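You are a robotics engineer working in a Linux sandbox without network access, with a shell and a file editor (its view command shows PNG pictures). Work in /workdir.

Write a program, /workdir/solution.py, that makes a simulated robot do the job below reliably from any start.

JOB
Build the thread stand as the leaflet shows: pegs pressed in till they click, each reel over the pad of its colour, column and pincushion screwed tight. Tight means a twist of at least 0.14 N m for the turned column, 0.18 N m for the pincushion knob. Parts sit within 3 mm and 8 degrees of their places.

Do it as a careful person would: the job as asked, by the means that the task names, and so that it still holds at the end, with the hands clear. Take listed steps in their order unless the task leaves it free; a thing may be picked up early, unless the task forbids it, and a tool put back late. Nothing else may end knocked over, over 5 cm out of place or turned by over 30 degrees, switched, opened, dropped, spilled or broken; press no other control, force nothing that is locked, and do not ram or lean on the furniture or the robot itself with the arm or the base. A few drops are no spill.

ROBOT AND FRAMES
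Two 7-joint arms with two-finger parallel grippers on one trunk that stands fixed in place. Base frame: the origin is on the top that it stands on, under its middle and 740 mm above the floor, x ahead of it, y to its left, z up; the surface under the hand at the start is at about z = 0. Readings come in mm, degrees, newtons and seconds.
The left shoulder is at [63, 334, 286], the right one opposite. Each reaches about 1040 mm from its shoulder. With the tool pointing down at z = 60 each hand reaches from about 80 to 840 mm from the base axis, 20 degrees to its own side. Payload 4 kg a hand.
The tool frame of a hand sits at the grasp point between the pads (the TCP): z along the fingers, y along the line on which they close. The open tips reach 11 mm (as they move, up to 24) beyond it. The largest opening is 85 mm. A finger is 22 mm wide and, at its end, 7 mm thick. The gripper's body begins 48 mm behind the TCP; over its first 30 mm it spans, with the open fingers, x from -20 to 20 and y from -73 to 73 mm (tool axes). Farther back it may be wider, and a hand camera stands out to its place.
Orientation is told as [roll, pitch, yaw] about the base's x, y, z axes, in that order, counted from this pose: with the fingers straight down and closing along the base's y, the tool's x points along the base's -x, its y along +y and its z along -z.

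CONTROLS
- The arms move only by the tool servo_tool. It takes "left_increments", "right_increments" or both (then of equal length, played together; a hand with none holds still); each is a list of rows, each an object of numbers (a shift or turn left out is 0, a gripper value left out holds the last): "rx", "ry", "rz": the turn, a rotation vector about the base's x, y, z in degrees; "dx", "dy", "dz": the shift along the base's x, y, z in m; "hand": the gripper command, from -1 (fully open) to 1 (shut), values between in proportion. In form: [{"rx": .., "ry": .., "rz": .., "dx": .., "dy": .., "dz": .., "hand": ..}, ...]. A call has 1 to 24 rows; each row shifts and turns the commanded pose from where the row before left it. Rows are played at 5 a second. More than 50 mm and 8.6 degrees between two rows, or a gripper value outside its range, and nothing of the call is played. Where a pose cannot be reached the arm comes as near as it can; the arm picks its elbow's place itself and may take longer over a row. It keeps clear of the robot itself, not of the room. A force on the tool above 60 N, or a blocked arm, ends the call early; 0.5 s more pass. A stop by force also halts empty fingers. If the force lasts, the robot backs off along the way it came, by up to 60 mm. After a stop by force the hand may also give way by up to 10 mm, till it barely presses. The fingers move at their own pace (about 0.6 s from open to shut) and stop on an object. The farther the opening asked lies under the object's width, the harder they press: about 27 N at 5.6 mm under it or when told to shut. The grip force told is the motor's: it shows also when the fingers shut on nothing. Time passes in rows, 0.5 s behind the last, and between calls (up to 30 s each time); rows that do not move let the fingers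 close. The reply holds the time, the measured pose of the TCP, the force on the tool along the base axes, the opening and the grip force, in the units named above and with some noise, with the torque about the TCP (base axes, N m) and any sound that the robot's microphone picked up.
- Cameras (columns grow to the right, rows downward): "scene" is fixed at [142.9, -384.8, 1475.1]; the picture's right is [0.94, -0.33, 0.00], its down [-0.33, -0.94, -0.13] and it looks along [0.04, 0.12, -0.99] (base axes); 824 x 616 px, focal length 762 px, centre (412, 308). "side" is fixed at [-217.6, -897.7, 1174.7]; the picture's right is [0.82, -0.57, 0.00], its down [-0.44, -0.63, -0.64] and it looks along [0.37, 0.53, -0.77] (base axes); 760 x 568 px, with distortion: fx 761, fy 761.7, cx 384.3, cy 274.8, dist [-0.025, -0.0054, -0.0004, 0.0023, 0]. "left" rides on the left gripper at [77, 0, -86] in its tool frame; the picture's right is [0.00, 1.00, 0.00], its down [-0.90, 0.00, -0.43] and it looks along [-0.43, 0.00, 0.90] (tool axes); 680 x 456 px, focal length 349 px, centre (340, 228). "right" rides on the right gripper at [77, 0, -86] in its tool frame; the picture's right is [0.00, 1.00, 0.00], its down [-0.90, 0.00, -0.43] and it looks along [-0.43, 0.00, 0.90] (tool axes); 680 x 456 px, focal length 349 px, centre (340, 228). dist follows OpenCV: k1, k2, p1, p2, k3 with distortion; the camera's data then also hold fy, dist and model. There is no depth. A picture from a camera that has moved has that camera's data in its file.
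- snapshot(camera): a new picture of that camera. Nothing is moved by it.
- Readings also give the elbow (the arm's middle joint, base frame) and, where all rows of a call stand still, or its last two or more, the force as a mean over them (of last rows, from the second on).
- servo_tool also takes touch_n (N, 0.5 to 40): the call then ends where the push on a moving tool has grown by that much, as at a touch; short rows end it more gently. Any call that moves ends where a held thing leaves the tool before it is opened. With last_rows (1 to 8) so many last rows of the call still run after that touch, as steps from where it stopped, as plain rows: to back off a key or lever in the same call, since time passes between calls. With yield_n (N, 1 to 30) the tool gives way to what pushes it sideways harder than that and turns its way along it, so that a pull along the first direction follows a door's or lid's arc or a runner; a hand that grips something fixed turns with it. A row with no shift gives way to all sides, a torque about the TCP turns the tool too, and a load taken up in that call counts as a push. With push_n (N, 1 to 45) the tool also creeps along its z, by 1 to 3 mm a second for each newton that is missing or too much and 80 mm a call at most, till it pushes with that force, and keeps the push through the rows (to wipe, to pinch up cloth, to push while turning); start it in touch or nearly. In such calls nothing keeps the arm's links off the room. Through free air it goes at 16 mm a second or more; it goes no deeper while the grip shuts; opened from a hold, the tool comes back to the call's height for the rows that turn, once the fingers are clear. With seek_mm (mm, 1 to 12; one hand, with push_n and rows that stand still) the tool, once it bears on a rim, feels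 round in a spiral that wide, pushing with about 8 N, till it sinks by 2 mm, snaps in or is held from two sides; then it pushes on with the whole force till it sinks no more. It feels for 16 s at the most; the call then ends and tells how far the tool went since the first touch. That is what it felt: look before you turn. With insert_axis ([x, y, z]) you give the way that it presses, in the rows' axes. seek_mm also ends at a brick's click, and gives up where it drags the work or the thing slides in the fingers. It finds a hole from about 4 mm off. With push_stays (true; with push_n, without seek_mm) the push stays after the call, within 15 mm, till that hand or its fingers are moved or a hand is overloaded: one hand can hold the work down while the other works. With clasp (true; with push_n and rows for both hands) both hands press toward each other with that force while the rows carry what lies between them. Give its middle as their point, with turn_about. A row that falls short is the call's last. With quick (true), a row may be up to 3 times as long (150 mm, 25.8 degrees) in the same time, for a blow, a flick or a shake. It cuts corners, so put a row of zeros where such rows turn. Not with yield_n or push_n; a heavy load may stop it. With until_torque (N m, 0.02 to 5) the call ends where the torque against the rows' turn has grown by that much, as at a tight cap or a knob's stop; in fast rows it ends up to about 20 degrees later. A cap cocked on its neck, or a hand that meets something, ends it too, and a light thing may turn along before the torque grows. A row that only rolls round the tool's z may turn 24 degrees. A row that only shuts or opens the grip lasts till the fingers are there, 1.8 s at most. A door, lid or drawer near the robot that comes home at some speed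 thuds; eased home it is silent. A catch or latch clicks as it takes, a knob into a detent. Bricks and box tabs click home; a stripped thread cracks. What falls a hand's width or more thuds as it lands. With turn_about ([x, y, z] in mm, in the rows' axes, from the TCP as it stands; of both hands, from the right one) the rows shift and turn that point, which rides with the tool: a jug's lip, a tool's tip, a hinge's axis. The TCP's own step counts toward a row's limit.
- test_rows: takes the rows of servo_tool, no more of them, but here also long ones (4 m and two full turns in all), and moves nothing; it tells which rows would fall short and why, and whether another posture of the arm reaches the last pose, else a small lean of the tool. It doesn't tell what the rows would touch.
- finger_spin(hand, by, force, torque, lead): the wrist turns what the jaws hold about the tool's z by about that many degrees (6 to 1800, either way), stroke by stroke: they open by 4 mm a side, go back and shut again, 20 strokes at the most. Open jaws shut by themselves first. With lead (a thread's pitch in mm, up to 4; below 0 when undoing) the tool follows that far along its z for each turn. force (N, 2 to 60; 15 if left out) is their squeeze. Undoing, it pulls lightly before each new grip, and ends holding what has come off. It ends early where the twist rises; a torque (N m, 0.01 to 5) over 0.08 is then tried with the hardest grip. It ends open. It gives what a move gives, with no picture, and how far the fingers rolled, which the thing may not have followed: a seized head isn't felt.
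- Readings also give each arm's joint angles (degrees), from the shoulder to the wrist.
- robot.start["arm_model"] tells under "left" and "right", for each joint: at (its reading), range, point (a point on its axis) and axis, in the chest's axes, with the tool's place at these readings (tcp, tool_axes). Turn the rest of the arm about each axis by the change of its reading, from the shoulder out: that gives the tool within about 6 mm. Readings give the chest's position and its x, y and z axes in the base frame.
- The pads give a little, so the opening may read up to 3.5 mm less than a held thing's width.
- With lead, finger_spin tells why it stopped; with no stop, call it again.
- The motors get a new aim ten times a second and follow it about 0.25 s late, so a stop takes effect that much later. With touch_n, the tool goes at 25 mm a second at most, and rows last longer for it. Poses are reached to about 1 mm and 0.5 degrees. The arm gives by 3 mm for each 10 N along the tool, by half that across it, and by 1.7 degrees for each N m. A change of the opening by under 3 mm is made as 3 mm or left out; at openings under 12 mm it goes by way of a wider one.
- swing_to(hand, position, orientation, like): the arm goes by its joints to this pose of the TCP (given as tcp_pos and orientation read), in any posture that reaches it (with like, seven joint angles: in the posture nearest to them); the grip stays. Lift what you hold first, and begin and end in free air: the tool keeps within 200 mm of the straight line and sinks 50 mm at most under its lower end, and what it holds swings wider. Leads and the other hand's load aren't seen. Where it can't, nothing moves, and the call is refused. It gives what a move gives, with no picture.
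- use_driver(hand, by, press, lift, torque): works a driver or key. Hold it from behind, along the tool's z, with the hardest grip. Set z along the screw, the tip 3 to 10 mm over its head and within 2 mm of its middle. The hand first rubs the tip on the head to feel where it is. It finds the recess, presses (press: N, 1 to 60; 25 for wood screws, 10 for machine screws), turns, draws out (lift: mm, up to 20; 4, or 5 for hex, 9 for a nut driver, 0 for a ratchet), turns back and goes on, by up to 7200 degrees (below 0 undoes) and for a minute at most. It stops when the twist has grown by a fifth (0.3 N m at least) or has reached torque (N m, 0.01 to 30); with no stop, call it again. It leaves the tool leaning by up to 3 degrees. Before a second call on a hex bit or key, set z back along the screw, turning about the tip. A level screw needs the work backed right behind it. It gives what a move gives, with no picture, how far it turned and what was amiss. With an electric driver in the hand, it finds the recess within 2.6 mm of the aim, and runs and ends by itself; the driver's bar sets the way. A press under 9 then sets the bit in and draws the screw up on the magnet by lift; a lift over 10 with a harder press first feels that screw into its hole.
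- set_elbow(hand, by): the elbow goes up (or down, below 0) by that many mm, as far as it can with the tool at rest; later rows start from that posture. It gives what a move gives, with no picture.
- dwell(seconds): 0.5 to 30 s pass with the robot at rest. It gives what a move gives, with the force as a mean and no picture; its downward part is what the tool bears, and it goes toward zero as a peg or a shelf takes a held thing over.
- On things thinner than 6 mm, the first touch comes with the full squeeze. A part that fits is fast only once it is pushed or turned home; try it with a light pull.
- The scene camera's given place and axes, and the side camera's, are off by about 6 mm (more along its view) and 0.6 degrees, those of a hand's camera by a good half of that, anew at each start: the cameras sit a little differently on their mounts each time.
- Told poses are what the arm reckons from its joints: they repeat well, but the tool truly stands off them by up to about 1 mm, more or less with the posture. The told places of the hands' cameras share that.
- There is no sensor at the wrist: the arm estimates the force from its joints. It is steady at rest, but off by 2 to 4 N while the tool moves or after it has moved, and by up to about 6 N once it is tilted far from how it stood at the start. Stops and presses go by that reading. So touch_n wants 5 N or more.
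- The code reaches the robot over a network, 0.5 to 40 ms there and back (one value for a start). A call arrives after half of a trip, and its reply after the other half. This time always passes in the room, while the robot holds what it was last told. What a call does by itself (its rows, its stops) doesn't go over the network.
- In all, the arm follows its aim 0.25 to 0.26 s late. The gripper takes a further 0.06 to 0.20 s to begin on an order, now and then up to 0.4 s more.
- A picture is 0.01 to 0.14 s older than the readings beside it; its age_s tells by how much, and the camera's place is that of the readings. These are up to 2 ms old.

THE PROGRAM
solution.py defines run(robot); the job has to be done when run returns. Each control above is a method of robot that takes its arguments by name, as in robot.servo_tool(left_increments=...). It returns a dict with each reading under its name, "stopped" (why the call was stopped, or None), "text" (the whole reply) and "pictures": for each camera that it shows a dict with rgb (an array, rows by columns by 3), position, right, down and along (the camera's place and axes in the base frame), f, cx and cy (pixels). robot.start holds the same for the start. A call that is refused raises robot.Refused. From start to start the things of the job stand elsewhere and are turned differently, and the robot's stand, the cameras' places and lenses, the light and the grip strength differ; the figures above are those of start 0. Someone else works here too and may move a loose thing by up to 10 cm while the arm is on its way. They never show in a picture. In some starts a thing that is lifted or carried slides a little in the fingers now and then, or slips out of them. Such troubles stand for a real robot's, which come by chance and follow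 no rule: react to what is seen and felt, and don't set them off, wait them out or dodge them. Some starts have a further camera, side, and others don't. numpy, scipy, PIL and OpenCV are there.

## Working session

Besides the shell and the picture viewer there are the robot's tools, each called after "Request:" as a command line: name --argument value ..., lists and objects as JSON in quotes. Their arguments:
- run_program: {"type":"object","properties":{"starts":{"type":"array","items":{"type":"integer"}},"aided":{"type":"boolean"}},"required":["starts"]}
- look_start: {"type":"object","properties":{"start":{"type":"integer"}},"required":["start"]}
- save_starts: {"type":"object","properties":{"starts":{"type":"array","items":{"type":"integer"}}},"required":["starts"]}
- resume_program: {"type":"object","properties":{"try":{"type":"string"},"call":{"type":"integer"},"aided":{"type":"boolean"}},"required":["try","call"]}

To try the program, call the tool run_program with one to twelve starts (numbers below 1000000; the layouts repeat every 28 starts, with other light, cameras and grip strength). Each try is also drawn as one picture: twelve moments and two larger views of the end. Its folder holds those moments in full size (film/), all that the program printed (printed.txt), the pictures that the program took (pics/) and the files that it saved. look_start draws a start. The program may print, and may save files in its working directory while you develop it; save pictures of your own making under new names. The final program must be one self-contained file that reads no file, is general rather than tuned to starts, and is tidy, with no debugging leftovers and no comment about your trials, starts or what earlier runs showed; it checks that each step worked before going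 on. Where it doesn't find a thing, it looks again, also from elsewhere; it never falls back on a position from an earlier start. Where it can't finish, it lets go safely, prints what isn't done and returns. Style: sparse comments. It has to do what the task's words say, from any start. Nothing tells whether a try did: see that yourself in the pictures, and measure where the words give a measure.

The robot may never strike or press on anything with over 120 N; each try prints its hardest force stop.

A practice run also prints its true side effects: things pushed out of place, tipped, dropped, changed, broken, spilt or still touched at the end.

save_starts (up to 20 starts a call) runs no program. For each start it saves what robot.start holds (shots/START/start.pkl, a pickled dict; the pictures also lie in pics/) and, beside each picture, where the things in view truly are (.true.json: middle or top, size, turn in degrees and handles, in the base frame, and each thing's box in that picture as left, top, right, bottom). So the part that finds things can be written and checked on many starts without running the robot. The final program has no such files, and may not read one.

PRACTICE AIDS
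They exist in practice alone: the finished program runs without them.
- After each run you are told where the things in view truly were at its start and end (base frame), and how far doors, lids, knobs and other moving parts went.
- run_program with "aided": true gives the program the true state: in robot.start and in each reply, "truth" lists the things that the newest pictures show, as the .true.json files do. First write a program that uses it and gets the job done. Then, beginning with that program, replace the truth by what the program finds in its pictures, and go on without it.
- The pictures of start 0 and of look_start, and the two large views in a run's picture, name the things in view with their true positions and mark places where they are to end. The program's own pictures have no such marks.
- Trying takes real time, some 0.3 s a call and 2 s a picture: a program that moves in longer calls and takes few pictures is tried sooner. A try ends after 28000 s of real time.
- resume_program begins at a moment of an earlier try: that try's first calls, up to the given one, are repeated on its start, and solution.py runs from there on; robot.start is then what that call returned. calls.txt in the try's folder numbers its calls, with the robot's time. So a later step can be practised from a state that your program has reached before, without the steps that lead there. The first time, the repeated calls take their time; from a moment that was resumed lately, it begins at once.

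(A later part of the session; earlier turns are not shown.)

Request:
run_program --starts '[68,69,70,71,72,73,74,75,76,77]' --aided true

```text
start 68: the program ran to its end; ended at 619 s after 389 calls; force stops 0; side effects: none; picture: runs/011_start68/film.png
truly, at the start (base frame, mm): thread stand foot middle [357.0, -144.0, 18.0], turned -9.0 degrees; red cotton reel middle [296.0, 192.0, 31.0], turned -13.0 degrees; yellow cotton reel middle [269.0, 123.0, 31.0], turned -169.0 degrees; green cotton reel middle [371.0, 261.0, 23.0], turned 104.0 degrees; blue cotton reel middle [137.0, -9.0, 23.0], turned -25.0 degrees; white cotton reel middle [144.0, 205.0, 23.0], turned -14.0 degrees; pin dish middle [315.0, -508.0, 16.0], turned -90.0 degrees; wooden peg middle [225.0, -330.0, 42.0], turned -90.0 degrees; wooden peg middle [225.0, -380.0, 42.0], turned -90.0 degrees; wooden peg middle [225.0, -430.0, 42.0], turned -90.0 degrees; wooden peg middle [225.0, -480.0, 42.0], turned -90.0 degrees; wooden peg middle [225.0, -530.0, 42.0], turned -90.0 degrees; turned column middle [300.0, -330.0, 63.0], turned -90.0 degrees; pincushion knob middle [395.0, -335.0, 33.0], turned -107.0 degrees; thread stand leaflet middle [587.0, -214.0, 133.0], turned -92.0 degrees; thread stand board middle [330.0, -430.0, 12.0], turned -90.0 degrees
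truly, at the end (base frame, mm): thread stand foot middle [357.0, -144.0, 18.0], turned -9.0 degrees; red cotton reel middle [348.0, -199.0, 56.0], turned -35.0 degrees; yellow cotton reel middle [406.0, -169.0, 56.0], turned -175.0 degrees; green cotton reel middle [396.0, -105.0, 56.0], turned 78.0 degrees; blue cotton reel middle [332.0, -95.0, 56.0], turned -16.0 degrees; white cotton reel middle [303.0, -153.0, 56.0], turned -54.0 degrees; pin dish middle [315.0, -507.0, 16.0], turned -90.0 degrees; wooden peg middle [349.0, -199.0, 56.0], turned -102.0 degrees; wooden peg middle [406.0, -169.0, 56.0], turned -70.0 degrees; wooden peg middle [396.0, -105.0, 56.0], turned -32.0 degrees; wooden peg middle [332.0, -95.0, 56.0], turned -17.0 degrees; wooden peg middle [303.0, -153.0, 56.0], turned -27.0 degrees; turned column middle [357.0, -144.0, 77.0], turned -74.0 degrees; pincushion knob middle [396.0, -334.0, 33.0], turned -107.0 degrees; thread stand leaflet middle [587.0, -214.0, 133.0], turned -92.0 degrees; thread stand board middle [330.0, -429.0, 12.0], turned -90.0 degrees
Setback: the left arm fell short.
Setback: the dish is out of reach.
Setback: the right arm fell short.
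Setback: the right arm fell short.
Setback: the right arm fell short.
Setback: the right arm fell short.
Setback: the right arm fell short.
Setback: the right arm fell short.
Setback: the right arm fell short.
Giving up: the dish could not be fitted.
While clearing the hands: the right arm fell short.
Not done: dish, knob.
sim 619 s, real 1283 s

start 69: the program ran to its end; ended at 776 s after 355 calls; force stops 0; side effects: none; picture: runs/011_start69/film.png
truly, at the start (base frame, mm): thread stand foot middle [331.0, -185.0, 18.0], turned -97.0 degrees; red cotton reel middle [338.0, 168.0, 31.0], turned 115.0 degrees; yellow cotton reel middle [149.0, 171.0, 23.0], turned 33.0 degrees; green cotton reel middle [383.0, -13.0, 31.0], turned -71.0 degrees; blue cotton reel middle [160.0, -1.0, 15.0], turned 97.0 degrees; white cotton reel middle [259.0, 214.0, 31.0], turned 95.0 degrees; pin dish middle [315.0, -508.0, 16.0], turned -90.0 degrees; wooden peg middle [225.0, -330.0, 42.0], turned -90.0 degrees; wooden peg middle [225.0, -380.0, 42.0], turned -90.0 degrees; wooden peg middle [225.0, -430.0, 42.0], turned -90.0 degrees; wooden peg middle [225.0, -480.0, 42.0], turned -90.0 degrees; wooden peg middle [225.0, -530.0, 42.0], turned -90.0 degrees; turned column middle [300.0, -330.0, 63.0], turned -90.0 degrees; pincushion knob middle [364.0, -385.0, 33.0], turned -52.0 degrees; reel board middle [330.0, 100.0, 9.0], turned -90.0 degrees; thread stand leaflet middle [593.0, -155.0, 133.0], turned -90.0 degrees
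truly, at the end (base frame, mm): thread stand foot middle [330.0, -185.0, 18.0], turned -98.0 degrees; red cotton reel middle [275.0, -179.0, 56.0], turned 132.0 degrees; yellow cotton reel middle [307.0, -235.0, 56.0], turned -7.0 degrees; green cotton reel middle [370.0, -223.0, 56.0], turned -79.0 degrees; blue cotton reel middle [378.0, -160.0, 56.0], turned -76.0 degrees; white cotton reel middle [320.0, -131.0, 56.0], turned 117.0 degrees; pin dish middle [330.0, -185.0, 115.0], turned -45.0 degrees; wooden peg middle [275.0, -178.0, 56.0], turned -102.0 degrees; wooden peg middle [306.0, -235.0, 56.0], turned -73.0 degrees; wooden peg middle [370.0, -223.0, 56.0], turned -74.0 degrees; wooden peg middle [378.0, -159.0, 56.0], turned -10.0 degrees; wooden peg middle [320.0, -131.0, 56.0], turned -5.0 degrees; turned column middle [330.0, -185.0, 77.0], turned -64.0 degrees; pincushion knob middle [330.0, -185.0, 148.0], turned -1.0 degrees; thread stand board middle [330.0, -430.0, 12.0], turned -90.0 degrees; reel board middle [330.0, 100.0, 9.0], turned -90.0 degrees
The thread stand is built.
sim 776 s, real 1958 s

start 70: the program ran to its end; ended at 963 s after 477 calls; force stops 0; side effects: none; picture: runs/011_start70/film.png
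truly, at the start (base frame, mm): thread stand foot middle [280.0, -217.0, 18.0], turned -5.0 degrees; red cotton reel middle [301.0, -24.0, 31.0], turned 155.0 degrees; yellow cotton reel middle [214.0, 220.0, 16.0], turned 174.0 degrees; green cotton reel middle [240.0, 154.0, 31.0], turned 81.0 degrees; blue cotton reel middle [193.0, -74.0, 31.0], turned 11.0 degrees; white cotton reel middle [96.0, 159.0, 23.0], turned -175.0 degrees; pin dish middle [258.0, -575.0, 16.0], turned 27.0 degrees; wooden peg middle [175.0, -380.0, 42.0], turned -90.0 degrees; wooden peg middle [175.0, -430.0, 42.0], turned -90.0 degrees; wooden peg middle [175.0, -480.0, 42.0], turned -90.0 degrees; wooden peg middle [175.0, -530.0, 42.0], turned -90.0 degrees; wooden peg middle [175.0, -580.0, 42.0], turned -90.0 degrees; turned column middle [250.0, -380.0, 63.0], turned -90.0 degrees; pincushion knob middle [340.0, -433.0, 33.0], turned -139.0 degrees; thread stand leaflet middle [558.0, -210.0, 133.0], turned -91.0 degrees; thread stand board middle [280.0, -480.0, 12.0], turned -90.0 degrees
truly, at the end (base frame, mm): thread stand foot middle [280.0, -217.0, 18.0], turned -5.0 degrees; red cotton reel middle [275.0, -273.0, 56.0], turned 134.0 degrees; yellow cotton reel middle [331.0, -239.0, 56.0], turned 139.0 degrees; green cotton reel middle [316.0, -177.0, 56.0], turned 72.0 degrees; blue cotton reel middle [252.0, -170.0, 56.0], turned 12.0 degrees; white cotton reel middle [227.0, -230.0, 56.0], turned -135.0 degrees; pin dish middle [281.0, -217.0, 115.0], turned 92.0 degrees; wooden peg middle [275.0, -272.0, 56.0], turned -120.0 degrees; wooden peg middle [331.0, -239.0, 56.0], turned -32.0 degrees; wooden peg middle [317.0, -176.0, 56.0], turned 5.0 degrees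; wooden peg middle [252.0, -170.0, 56.0], turned 24.0 degrees; wooden peg middle [227.0, -230.0, 56.0], turned -28.0 degrees; turned column middle [280.0, -217.0, 77.0], turned -100.0 degrees; pincushion knob middle [280.0, -217.0, 148.0], turned -87.0 degrees; thread stand board middle [281.0, -481.0, 12.0], turned -90.0 degrees; reel board middle [280.0, 50.0, 9.0], turned -90.0 degrees
Setback: the green reel is not where it was.
Setback: the right arm was stopped: stopped in row 4 (right hand): the held thing left the tool; the commanded pose is now the measured one.
Setback: the dish is not to be seen.
The thread stand is built.
sim 962 s, real 2275 s

start 71: the program ran to its end; ended at 770 s after 354 calls; force stops 0; side effects: none; picture: runs/011_start71/film.png
truly, at the start (base frame, mm): thread stand foot middle [303.0, -75.0, 18.0], turned -83.0 degrees; red cotton reel middle [299.0, 221.0, 31.0], turned -100.0 degrees; yellow cotton reel middle [192.0, 342.0, 31.0], turned 147.0 degrees; green cotton reel middle [351.0, 275.0, 31.0], turned -167.0 degrees; blue cotton reel middle [130.0, 206.0, 23.0], turned 169.0 degrees; white cotton reel middle [197.0, 216.0, 31.0], turned 112.0 degrees; pin dish middle [322.0, -365.0, 16.0], turned -95.0 degrees; wooden peg middle [225.0, -230.0, 42.0], turned -90.0 degrees; wooden peg middle [225.0, -280.0, 42.0], turned -90.0 degrees; wooden peg middle [225.0, -330.0, 42.0], turned -90.0 degrees; wooden peg middle [225.0, -380.0, 42.0], turned -90.0 degrees; wooden peg middle [225.0, -430.0, 42.0], turned -90.0 degrees; turned column middle [300.0, -230.0, 63.0], turned -90.0 degrees; pincushion knob middle [377.0, -252.0, 33.0], turned -72.0 degrees; thread stand leaflet middle [591.0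, -180.0, 133.0], turned -91.0 degrees; thread stand board middle [330.0, -330.0, 12.0], turned -90.0 degrees
truly, at the end (base frame, mm): thread stand foot middle [303.0, -75.0, 18.0], turned -83.0 degrees; red cotton reel middle [249.0, -82.0, 56.0], turned -102.0 degrees; yellow cotton reel middle [294.0, -129.0, 56.0], turned 47.0 degrees; green cotton reel middle [352.0, -101.0, 56.0], turned -169.0 degrees; blue cotton reel middle [344.0, -37.0, 56.0], turned 173.0 degrees; white cotton reel middle [280.0, -25.0, 56.0], turned 87.0 degrees; pin dish middle [303.0, -76.0, 115.0], turned -93.0 degrees; wooden peg middle [249.0, -82.0, 56.0], turned -85.0 degrees; wooden peg middle [293.0, -129.0, 56.0], turned -77.0 degrees; wooden peg middle [352.0, -102.0, 56.0], turned -89.0 degrees; wooden peg middle [343.0, -38.0, 56.0], turned -19.0 degrees; wooden peg middle [280.0, -26.0, 56.0], turned -19.0 degrees; turned column middle [303.0, -75.0, 77.0], turned -86.0 degrees; pincushion knob middle [303.0, -75.0, 148.0], turned -55.0 degrees; thread stand board middle [330.0, -330.0, 12.0], turned -90.0 degrees; reel board middle [322.0, 215.0, 9.0], turned -88.0 degrees
The thread stand is built.
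sim 770 s, real 1981 s

start 72: the program ran to its end; ended at 823 s after 375 calls; force stops 0; side effects: none; picture: runs/011_start72/film.png
truly, at the start (base frame, mm): thread stand foot middle [254.0, 206.0, 18.0], turned -85.0 degrees; red cotton reel middle [236.0, 616.0, 15.0], turned 3.0 degrees; yellow cotton reel middle [115.0, 532.0, 23.0], turned 170.0 degrees; green cotton reel middle [237.0, 447.0, 31.0], turned 6.0 degrees; blue cotton reel middle [162.0, 370.0, 31.0], turned 103.0 degrees; white cotton reel middle [109.0, 441.0, 23.0], turned -103.0 degrees; pin dish middle [249.0, -210.0, 16.0], turned 96.0 degrees; wooden peg middle [175.0, 20.0, 42.0], turned -90.0 degrees; wooden peg middle [175.0, -30.0, 42.0], turned -90.0 degrees; wooden peg middle [175.0, -80.0, 42.0], turned -90.0 degrees; wooden peg middle [175.0, -130.0, 42.0], turned -90.0 degrees; wooden peg middle [175.0, -180.0, 42.0], turned -90.0 degrees; turned column middle [250.0, 20.0, 63.0], turned -90.0 degrees; pincushion knob middle [340.0, -97.0, 33.0], turned 50.0 degrees; thread stand leaflet middle [543.0, 309.0, 133.0], turned -94.0 degrees; thread stand board middle [280.0, -80.0, 12.0], turned -90.0 degrees
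truly, at the end (base frame, mm): thread stand foot middle [253.0, 206.0, 18.0], turned -84.0 degrees; red cotton reel middle [199.0, 200.0, 56.0], turned -105.0 degrees; yellow cotton reel middle [242.0, 153.0, 56.0], turned 107.0 degrees; green cotton reel middle [301.0, 178.0, 56.0], turned -31.0 degrees; blue cotton reel middle [295.0, 242.0, 56.0], turned 146.0 degrees; white cotton reel middle [231.0, 256.0, 56.0], turned -154.0 degrees; pin dish middle [253.0, 207.0, 115.0], turned 129.0 degrees; wooden peg middle [199.0, 201.0, 56.0], turned -62.0 degrees; wooden peg middle [242.0, 152.0, 56.0], turned -91.0 degrees; wooden peg middle [301.0, 178.0, 56.0], turned -86.0 degrees; wooden peg middle [295.0, 243.0, 56.0], turned -98.0 degrees; wooden peg middle [231.0, 257.0, 56.0], turned -77.0 degrees; turned column middle [253.0, 206.0, 77.0], turned -82.0 degrees; pincushion knob middle [253.0, 206.0, 148.0], turned 84.0 degrees; reel board middle [280.0, 450.0, 9.0], turned -90.0 degrees; thread stand board middle [280.0, -80.0, 12.0], turned -90.0 degrees
The thread stand is built.
sim 823 s, real 2066 s

start 73: the program ran to its end; ended at 834 s after 369 calls; force stops 0; side effects: none; picture: runs/011_start73/film.png
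truly, at the start (base frame, mm): thread stand foot middle [285.0, -68.0, 18.0], turned 46.0 degrees; red cotton reel middle [401.0, 110.0, 31.0], turned -81.0 degrees; yellow cotton reel middle [222.0, 373.0, 15.0], turned 178.0 degrees; green cotton reel middle [293.0, 361.0, 23.0], turned -176.0 degrees; blue cotton reel middle [150.0, 143.0, 23.0], turned 164.0 degrees; white cotton reel middle [265.0, 267.0, 31.0], turned -122.0 degrees; pin dish middle [314.0, -479.0, 14.0], turned -89.0 degrees; wooden peg middle [225.0, -230.0, 42.0], turned -90.0 degrees; wooden peg middle [225.0, -280.0, 42.0], turned -90.0 degrees; wooden peg middle [225.0, -330.0, 42.0], turned -90.0 degrees; wooden peg middle [225.0, -380.0, 42.0], turned -90.0 degrees; wooden peg middle [225.0, -430.0, 42.0], turned -90.0 degrees; turned column middle [300.0, -230.0, 63.0], turned -90.0 degrees; pincushion knob middle [371.0, -283.0, 33.0], turned 178.0 degrees; thread stand leaflet middle [586.0, 17.0, 133.0], turned -87.0 degrees; thread stand board middle [330.0, -330.0, 12.0], turned -90.0 degrees
truly, at the end (base frame, mm): thread stand foot middle [285.0, -68.0, 18.0], turned 46.0 degrees; red cotton reel middle [324.0, -106.0, 56.0], turned -90.0 degrees; yellow cotton reel middle [333.0, -43.0, 56.0], turned 120.0 degrees; green cotton reel middle [276.0, -13.0, 56.0], turned 176.0 degrees; blue cotton reel middle [231.0, -60.0, 56.0], turned 151.0 degrees; white cotton reel middle [261.0, -117.0, 56.0], turned -79.0 degrees; pin dish middle [285.0, -68.0, 115.0], turned -15.0 degrees; wooden peg middle [325.0, -106.0, 56.0], turned -86.0 degrees; wooden peg middle [334.0, -42.0, 56.0], turned -76.0 degrees; wooden peg middle [276.0, -14.0, 56.0], turned -89.0 degrees; wooden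 peg middle [231.0, -60.0, 56.0], turned -37.0 degrees; wooden peg middle [261.0, -117.0, 56.0], turned -33.0 degrees; turned column middle [285.0, -68.0, 77.0], turned -78.0 degrees; pincushion knob middle [285.0, -68.0, 148.0], turned -141.0 degrees; thread stand board middle [330.0, -329.0, 12.0], turned -90.0 degrees; reel board middle [330.0, 200.0, 9.0], turned -90.0 degrees
The thread stand is built.
sim 834 s, real 1979 s

start 74: the program ran to its end; ended at 813 s after 369 calls; force stops 0; side effects: none; picture: runs/011_start74/film.png
truly, at the start (base frame, mm): thread stand foot middle [223.0, -23.0, 18.0], turned -72.0 degrees; red cotton reel middle [324.0, 148.0, 31.0], turned 176.0 degrees; yellow cotton reel middle [218.0, 276.0, 31.0], turned 18.0 degrees; green cotton reel middle [234.0, 436.0, 15.0], turned -7.0 degrees; blue cotton reel middle [78.0, 239.0, 23.0], turned -67.0 degrees; white cotton reel middle [130.0, 391.0, 26.0], turned 91.0 degrees; pin dish middle [259.0, -314.0, 16.0], turned 89.0 degrees; wooden peg middle [175.0, -180.0, 42.0], turned -90.0 degrees; wooden peg middle [175.0, -230.0, 42.0], turned -90.0 degrees; wooden peg middle [175.0, -280.0, 42.0], turned -90.0 degrees; wooden peg middle [175.0, -330.0, 42.0], turned -90.0 degrees; wooden peg middle [175.0, -380.0, 42.0], turned -90.0 degrees; turned column middle [250.0, -180.0, 63.0], turned -90.0 degrees; pincushion knob middle [364.0, -179.0, 33.0], turned -164.0 degrees; thread stand leaflet middle [546.0, 69.0, 133.0], turned -88.0 degrees; reel board middle [280.0, 250.0, 9.0], turned -90.0 degrees
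truly, at the end (base frame, mm): thread stand foot middle [223.0, -23.0, 18.0], turned -72.0 degrees; red cotton reel middle [170.0, -41.0, 56.0], turned 148.0 degrees; yellow cotton reel middle [224.0, -78.0, 56.0], turned 19.0 degrees; green cotton reel middle [275.0, -39.0, 56.0], turned -9.0 degrees; blue cotton reel middle [255.0, 22.0, 56.0], turned 54.0 degrees; white cotton reel middle [189.0, 21.0, 56.0], turned 68.0 degrees; pin dish middle [223.0, -23.0, 115.0], turned 151.0 degrees; wooden peg middle [170.0, -41.0, 56.0], turned -88.0 degrees; wooden peg middle [223.0, -78.0, 56.0], turned -93.0 degrees; wooden peg middle [275.0, -40.0, 56.0], turned -82.0 degrees; wooden peg middle [255.0, 21.0, 56.0], turned -152.0 degrees; wooden peg middle [190.0, 21.0, 56.0], turned 160.0 degrees; turned column middle [223.0, -23.0, 77.0], turned -78.0 degrees; pincushion knob middle [223.0, -23.0, 148.0], turned -148.0 degrees; thread stand board middle [281.0, -278.0, 12.0], turned -91.0 degrees; reel board middle [280.0, 250.0, 9.0], turned -90.0 degrees
The thread stand is built.
sim 812 s, real 2096 s

start 75: the program ran to its end; ended at 843 s after 413 calls; force stops 0; side effects: none; picture: runs/011_start75/film.png
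truly, at the start (base frame, mm): thread stand foot middle [272.0, -78.0, 18.0], turned -25.0 degrees; red cotton reel middle [404.0, 156.0, 31.0], turned 117.0 degrees; yellow cotton reel middle [157.0, 248.0, 23.0], turned -166.0 degrees; green cotton reel middle [371.0, 220.0, 31.0], turned -64.0 degrees; blue cotton reel middle [130.0, 177.0, 23.0], turned 139.0 degrees; white cotton reel middle [222.0, 268.0, 31.0], turned -4.0 degrees; pin dish middle [315.0, -443.0, 16.0], turned 22.0 degrees; wooden peg middle [225.0, -230.0, 42.0], turned -90.0 degrees; wooden peg middle [225.0, -280.0, 42.0], turned -90.0 degrees; wooden peg middle [225.0, -330.0, 42.0], turned -90.0 degrees; wooden peg middle [225.0, -380.0, 42.0], turned -90.0 degrees; wooden peg middle [225.0, -430.0, 42.0], turned -90.0 degrees; turned column middle [300.0, -230.0, 63.0], turned -90.0 degrees; pincushion knob middle [376.0, -266.0, 33.0], turned -151.0 degrees; thread stand leaflet middle [593.0, -28.0, 133.0], turned -88.0 degrees; thread stand board middle [330.0, -330.0, 12.0], turned -90.0 degrees
truly, at the end (base frame, mm): thread stand foot middle [272.0, -78.0, 18.0], turned -25.0 degrees; red cotton reel middle [249.0, -128.0, 56.0], turned 125.0 degrees; yellow cotton reel middle [312.0, -116.0, 56.0], turned -179.0 degrees; green cotton reel middle [320.0, -51.0, 56.0], turned -83.0 degrees; blue cotton reel middle [261.0, -23.0, 56.0], turned -8.0 degrees; white cotton reel middle [218.0, -71.0, 56.0], turned -10.0 degrees; pin dish middle [271.0, -77.0, 115.0], turned 78.0 degrees; wooden peg middle [249.0, -128.0, 56.0], turned -94.0 degrees; wooden peg middle [312.0, -116.0, 56.0], turned -77.0 degrees; wooden peg middle [320.0, -51.0, 56.0], turned -77.0 degrees;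 wooden peg middle [262.0, -24.0, 56.0], turned -70.0 degrees; wooden peg middle [217.0, -71.0, 56.0], turned -13.0 degrees; turned column middle [272.0, -78.0, 77.0], turned -82.0 degrees; pincushion knob middle [272.0, -78.0, 148.0], turned -107.0 degrees; reel board middle [330.0, 200.0, 9.0], turned -90.0 degrees; thread stand board middle [330.0, -329.0, 12.0], turned -90.0 degrees
Setback: the right arm was stopped: stopped in row 4 (right hand): the held thing left the tool; the commanded pose is now the measured one.
The thread stand is built.
sim 843 s, real 2102 s

start 76: the program ran to its end; ended at 912 s after 450 calls; force stops 0; side effects: none; picture: runs/011_start76/film.png
truly, at the start (base frame, mm): thread stand foot middle [350.0, -159.0, 18.0], turned -170.0 degrees; red cotton reel middle [329.0, 170.0, 31.0], turned 8.0 degrees; yellow cotton reel middle [272.0, 195.0, 31.0], turned -69.0 degrees; green cotton reel middle [410.0, 9.0, 31.0], turned -106.0 degrees; blue cotton reel middle [118.0, -8.0, 23.0], turned 44.0 degrees; white cotton reel middle [157.0, 113.0, 23.0], turned 22.0 degrees; pin dish middle [322.0, -559.0, 16.0], turned -119.0 degrees; wooden peg middle [225.0, -330.0, 42.0], turned -90.0 degrees; wooden peg middle [225.0, -380.0, 42.0], turned -90.0 degrees; wooden peg middle [225.0, -430.0, 42.0], turned -90.0 degrees; wooden peg middle [225.0, -480.0, 42.0], turned -90.0 degrees; wooden peg middle [225.0, -530.0, 42.0], turned -90.0 degrees; turned column middle [300.0, -330.0, 63.0], turned -90.0 degrees; pincushion knob middle [410.0, -306.0, 33.0], turned -153.0 degrees; thread stand leaflet middle [594.0, -272.0, 133.0], turned -90.0 degrees; thread stand board middle [330.0, -430.0, 12.0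], turned -90.0 degrees
truly, at the end (base frame, mm): thread stand foot middle [350.0, -159.0, 18.0], turned -170.0 degrees; red cotton reel middle [341.0, -105.0, 56.0], turned 0.0 degrees; yellow cotton reel middle [295.0, -152.0, 56.0], turned -35.0 degrees; green cotton reel middle [326.0, -209.0, 56.0], turned -176.0 degrees; blue cotton reel middle [390.0, -197.0, 56.0], turned 88.0 degrees; white cotton reel middle [399.0, -134.0, 56.0], turned -14.0 degrees; pin dish middle [349.0, -159.0, 115.0], turned -69.0 degrees; wooden peg middle [340.0, -105.0, 56.0], turned -82.0 degrees; wooden peg middle [295.0, -152.0, 56.0], turned -79.0 degrees; wooden peg middle [326.0, -209.0, 56.0], turned -53.0 degrees; wooden peg middle [389.0, -197.0, 56.0], turned -25.0 degrees; wooden peg middle [398.0, -133.0, 56.0], turned 10.0 degrees; turned column middle [350.0, -159.0, 77.0], turned -59.0 degrees; pincushion knob middle [350.0, -159.0, 148.0], turned -113.0 degrees; thread stand board middle [329.0, -430.0, 12.0], turned -90.0 degrees; reel board middle [330.0, 100.0, 9.0], turned -90.0 degrees
Setback: the right arm was stopped: stopped in row 4 (right hand): the held thing left the tool; the commanded pose is now the measured one.
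Setback: the right arm was stopped: stopped in row 4 (right hand): the held thing left the tool; the commanded pose is now the measured one.
Setback: the dish is not to be seen.
The thread stand is built.
sim 912 s, real 2161 s

start 77: the program ran to its end; ended at 224 s after 218 calls; force stops 1, the hardest at 60 N; side effects: none; picture: runs/011_start77/film.png
truly, at the start (base frame, mm): thread stand foot middle [321.0, -186.0, 18.0], turned -85.0 degrees; red cotton reel middle [393.0, -12.0, 31.0], turned 111.0 degrees; yellow cotton reel middle [142.0, 180.0, 23.0], turned 114.0 degrees; green cotton reel middle [365.0, 277.0, 15.0], turned 179.0 degrees; blue cotton reel middle [163.0, 24.0, 23.0], turned -103.0 degrees; white cotton reel middle [153.0, 121.0, 15.0], turned 89.0 degrees; pin dish middle [308.0, -570.0, 15.0], turned 83.0 degrees; wooden peg middle [225.0, -330.0, 42.0], turned -90.0 degrees; wooden peg middle [225.0, -380.0, 42.0], turned -90.0 degrees; wooden peg middle [225.0, -430.0, 42.0], turned -90.0 degrees; wooden peg middle [225.0, -480.0, 42.0], turned -90.0 degrees; wooden peg middle [225.0, -530.0, 42.0], turned -90.0 degrees; turned column middle [300.0, -330.0, 63.0], turned -90.0 degrees; pincushion knob middle [365.0, -456.0, 33.0], turned -161.0 degrees; reel board middle [330.0, 100.0, 9.0], turned -90.0 degrees; thread stand leaflet middle [600.0, -110.0, 133.0], turned -91.0 degrees
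truly, at the end (base frame, mm): thread stand foot middle [321.0, -186.0, 18.0], turned -85.0 degrees; red cotton reel middle [393.0, -12.0, 31.0], turned 111.0 degrees; yellow cotton reel middle [142.0, 180.0, 23.0], turned 114.0 degrees; green cotton reel middle [365.0, 277.0, 15.0], turned 179.0 degrees; blue cotton reel middle [163.0, 24.0, 23.0], turned -103.0 degrees; white cotton reel middle [153.0, 121.0, 15.0], turned 89.0 degrees; pin dish middle [308.0, -570.0, 15.0], turned 83.0 degrees; wooden peg middle [225.0, -330.0, 42.0], turned -90.0 degrees; wooden peg middle [225.0, -380.0, 42.0], turned -90.0 degrees; wooden peg middle [225.0, -430.0, 42.0], turned -90.0 degrees; wooden peg middle [225.0, -480.0, 42.0], turned -90.0 degrees; wooden peg middle [225.0, -530.0, 42.0], turned -90.0 degrees; turned column middle [300.0, -330.0, 63.0], turned -90.0 degrees; pincushion knob middle [365.0, -456.0, 33.0], turned -161.0 degrees; thread stand board middle [330.0, -430.0, 12.0], turned -90.0 degrees; thread stand leaflet middle [600.0, -110.0, 133.0], turned -91.0 degrees
Setback: the left arm was stopped: stopped in row 6 (left hand): the force on the tool passed its limit at 60 N (the readings are from after the stop); the commanded pose is now the measured one.
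Setback: the left arm was stopped: stopped in row 7 (left hand): the arm was blocked (forearm on something outside); the commanded pose is now the measured one.
Setback: the left arm was stopped: stopped in row 7 (left hand): the arm was blocked (hand on something outside); the commanded pose is now the measured one.
Setback: the left arm was stopped: stopped in row 7 (left hand): the arm was blocked (forearm on something outside); the commanded pose is now the measured one.
Setback: the left arm was stopped: stopped in row 7 (left hand): the arm was blocked (hand on something outside); the commanded pose is now the measured one.
Setback: the left arm was stopped: stopped in row 7 (left hand): the arm was blocked (forearm on something outside); the commanded pose is now the measured one.
Setback: the left arm was stopped: stopped in row 7 (left hand): the arm was blocked (forearm on something outside); the commanded pose is now the measured one.
Setback: the left arm was stopped: stopped in row 7 (left hand): the arm was blocked (forearm on something outside); the commanded pose is now the measured one.
Setback: the left arm was stopped: stopped in row 7 (left hand): the arm was blocked (forearm on something outside); the commanded pose is now the measured one.
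Setback: the left arm was stopped: stopped in row 7 (left hand): the arm was blocked (forearm on something outside); the commanded pose is now the measured one.
Setback: the left arm was stopped: stopped in row 7 (left hand): the arm was blocked (forearm on something outside); the commanded pose is now the measured one.
Setback: the left arm was stopped: stopped in row 7 (left hand): the arm was blocked (forearm on something outside); the commanded pose is now the measured one.
Giving up: the peg in the yellow pad could not be fitted.
Not done: peg in the red pad, peg in the yellow pad, peg in the green pad, peg in the blue pad, peg in the white pad, red reel, yellow reel, green reel, blue reel, white reel, column, dish, knob.
sim 224 s, real 294 s
```

```bash
cd /workdir; ls; ls dev runs | head -80; wc -l dev/*.py; cat dev/mk.sh
```

```text
dev
my
pics
runs
shots
solution.py
start0
dev:
base0.py
colours.pkl
data.py
dbg.py
e1.py
e2.py
e3.py
e4.py
e5.py
f1.out
f2.out
fake.py
final.py
lib.py
meas.py
mk.sh
mont.py
ortho.py
p1_geom.py
p2a_view.py
p2b_find.py
p2c_scene.py
p3_arm.py
p4_plan.py
p5_job.py
pr.sh
s1.py
shapefit.py
t0.py
t1.py
t10.py
t11.py
t12.py
t13.py
t14.py
t2.py
t3.py
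t4.py
t5.py
t6.out
t6.py
t7.py
t8.py
t9.py
t_plan.py
truthlib.py
worlds.pkl

runs:
003_start9
004_start9
005_start9
006_start9
007_start9
008_start10
008_start14
008_start2
009_start56
009_start57
009_start58
009_start59
009_start60
009_start61
009_start62
009_start63
009_start64
009_start65
009_start66
009_start67
010_start58
010_start66
010_start9
011_start68
011_start69
011_start70
011_start71
011_start72
011_start73
011_start74
    84 dev/base0.py
    21 dev/data.py
    68 dev/dbg.py
    25 dev/e1.py
    32 dev/e2.py
    20 dev/e3.py
    42 dev/e4.py
    17 dev/e5.py
    61 dev/fake.py
  1649 dev/final.py
    34 dev/lib.py
    20 dev/meas.py
    14 dev/mont.py
    18 dev/ortho.py
   217 dev/p1_geom.py
   158 dev/p2a_view.py
   282 dev/p2b_find.py
    87 dev/p2c_scene.py
   230 dev/p3_arm.py
   191 dev/p4_plan.py
   484 dev/p5_job.py
    46 dev/s1.py
    45 dev/shapefit.py
    10 dev/t0.py
     9 dev/t1.py
    31 dev/t10.py
    22 dev/t11.py
    20 dev/t12.py
     8 dev/t13.py
    19 dev/t14.py
    30 dev/t2.py
    13 dev/t3.py
    18 dev/t4.py
    45 dev/t5.py
    52 dev/t6.py
     9 dev/t7.py
    14 dev/t8.py
     8 dev/t9.py
    23 dev/t_plan.py
    43 dev/truthlib.py
  4219 total
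#!/bin/bash
cd /workdir/dev; cat p1_geom.py p3_arm.py p2a_view.py p2b_find.py p2c_scene.py p4_plan.py p5_job.py > final.py
if [ "$1" = final ]; then cp final.py ../solution.py; else cat final.py dbg.py > ../solution.py; fi
python -m pyflakes ../solution.py 2>/dev/null || python -c "compile(open('../solution.py').read(),'s','exec')"; wc -l ../solution.py
```

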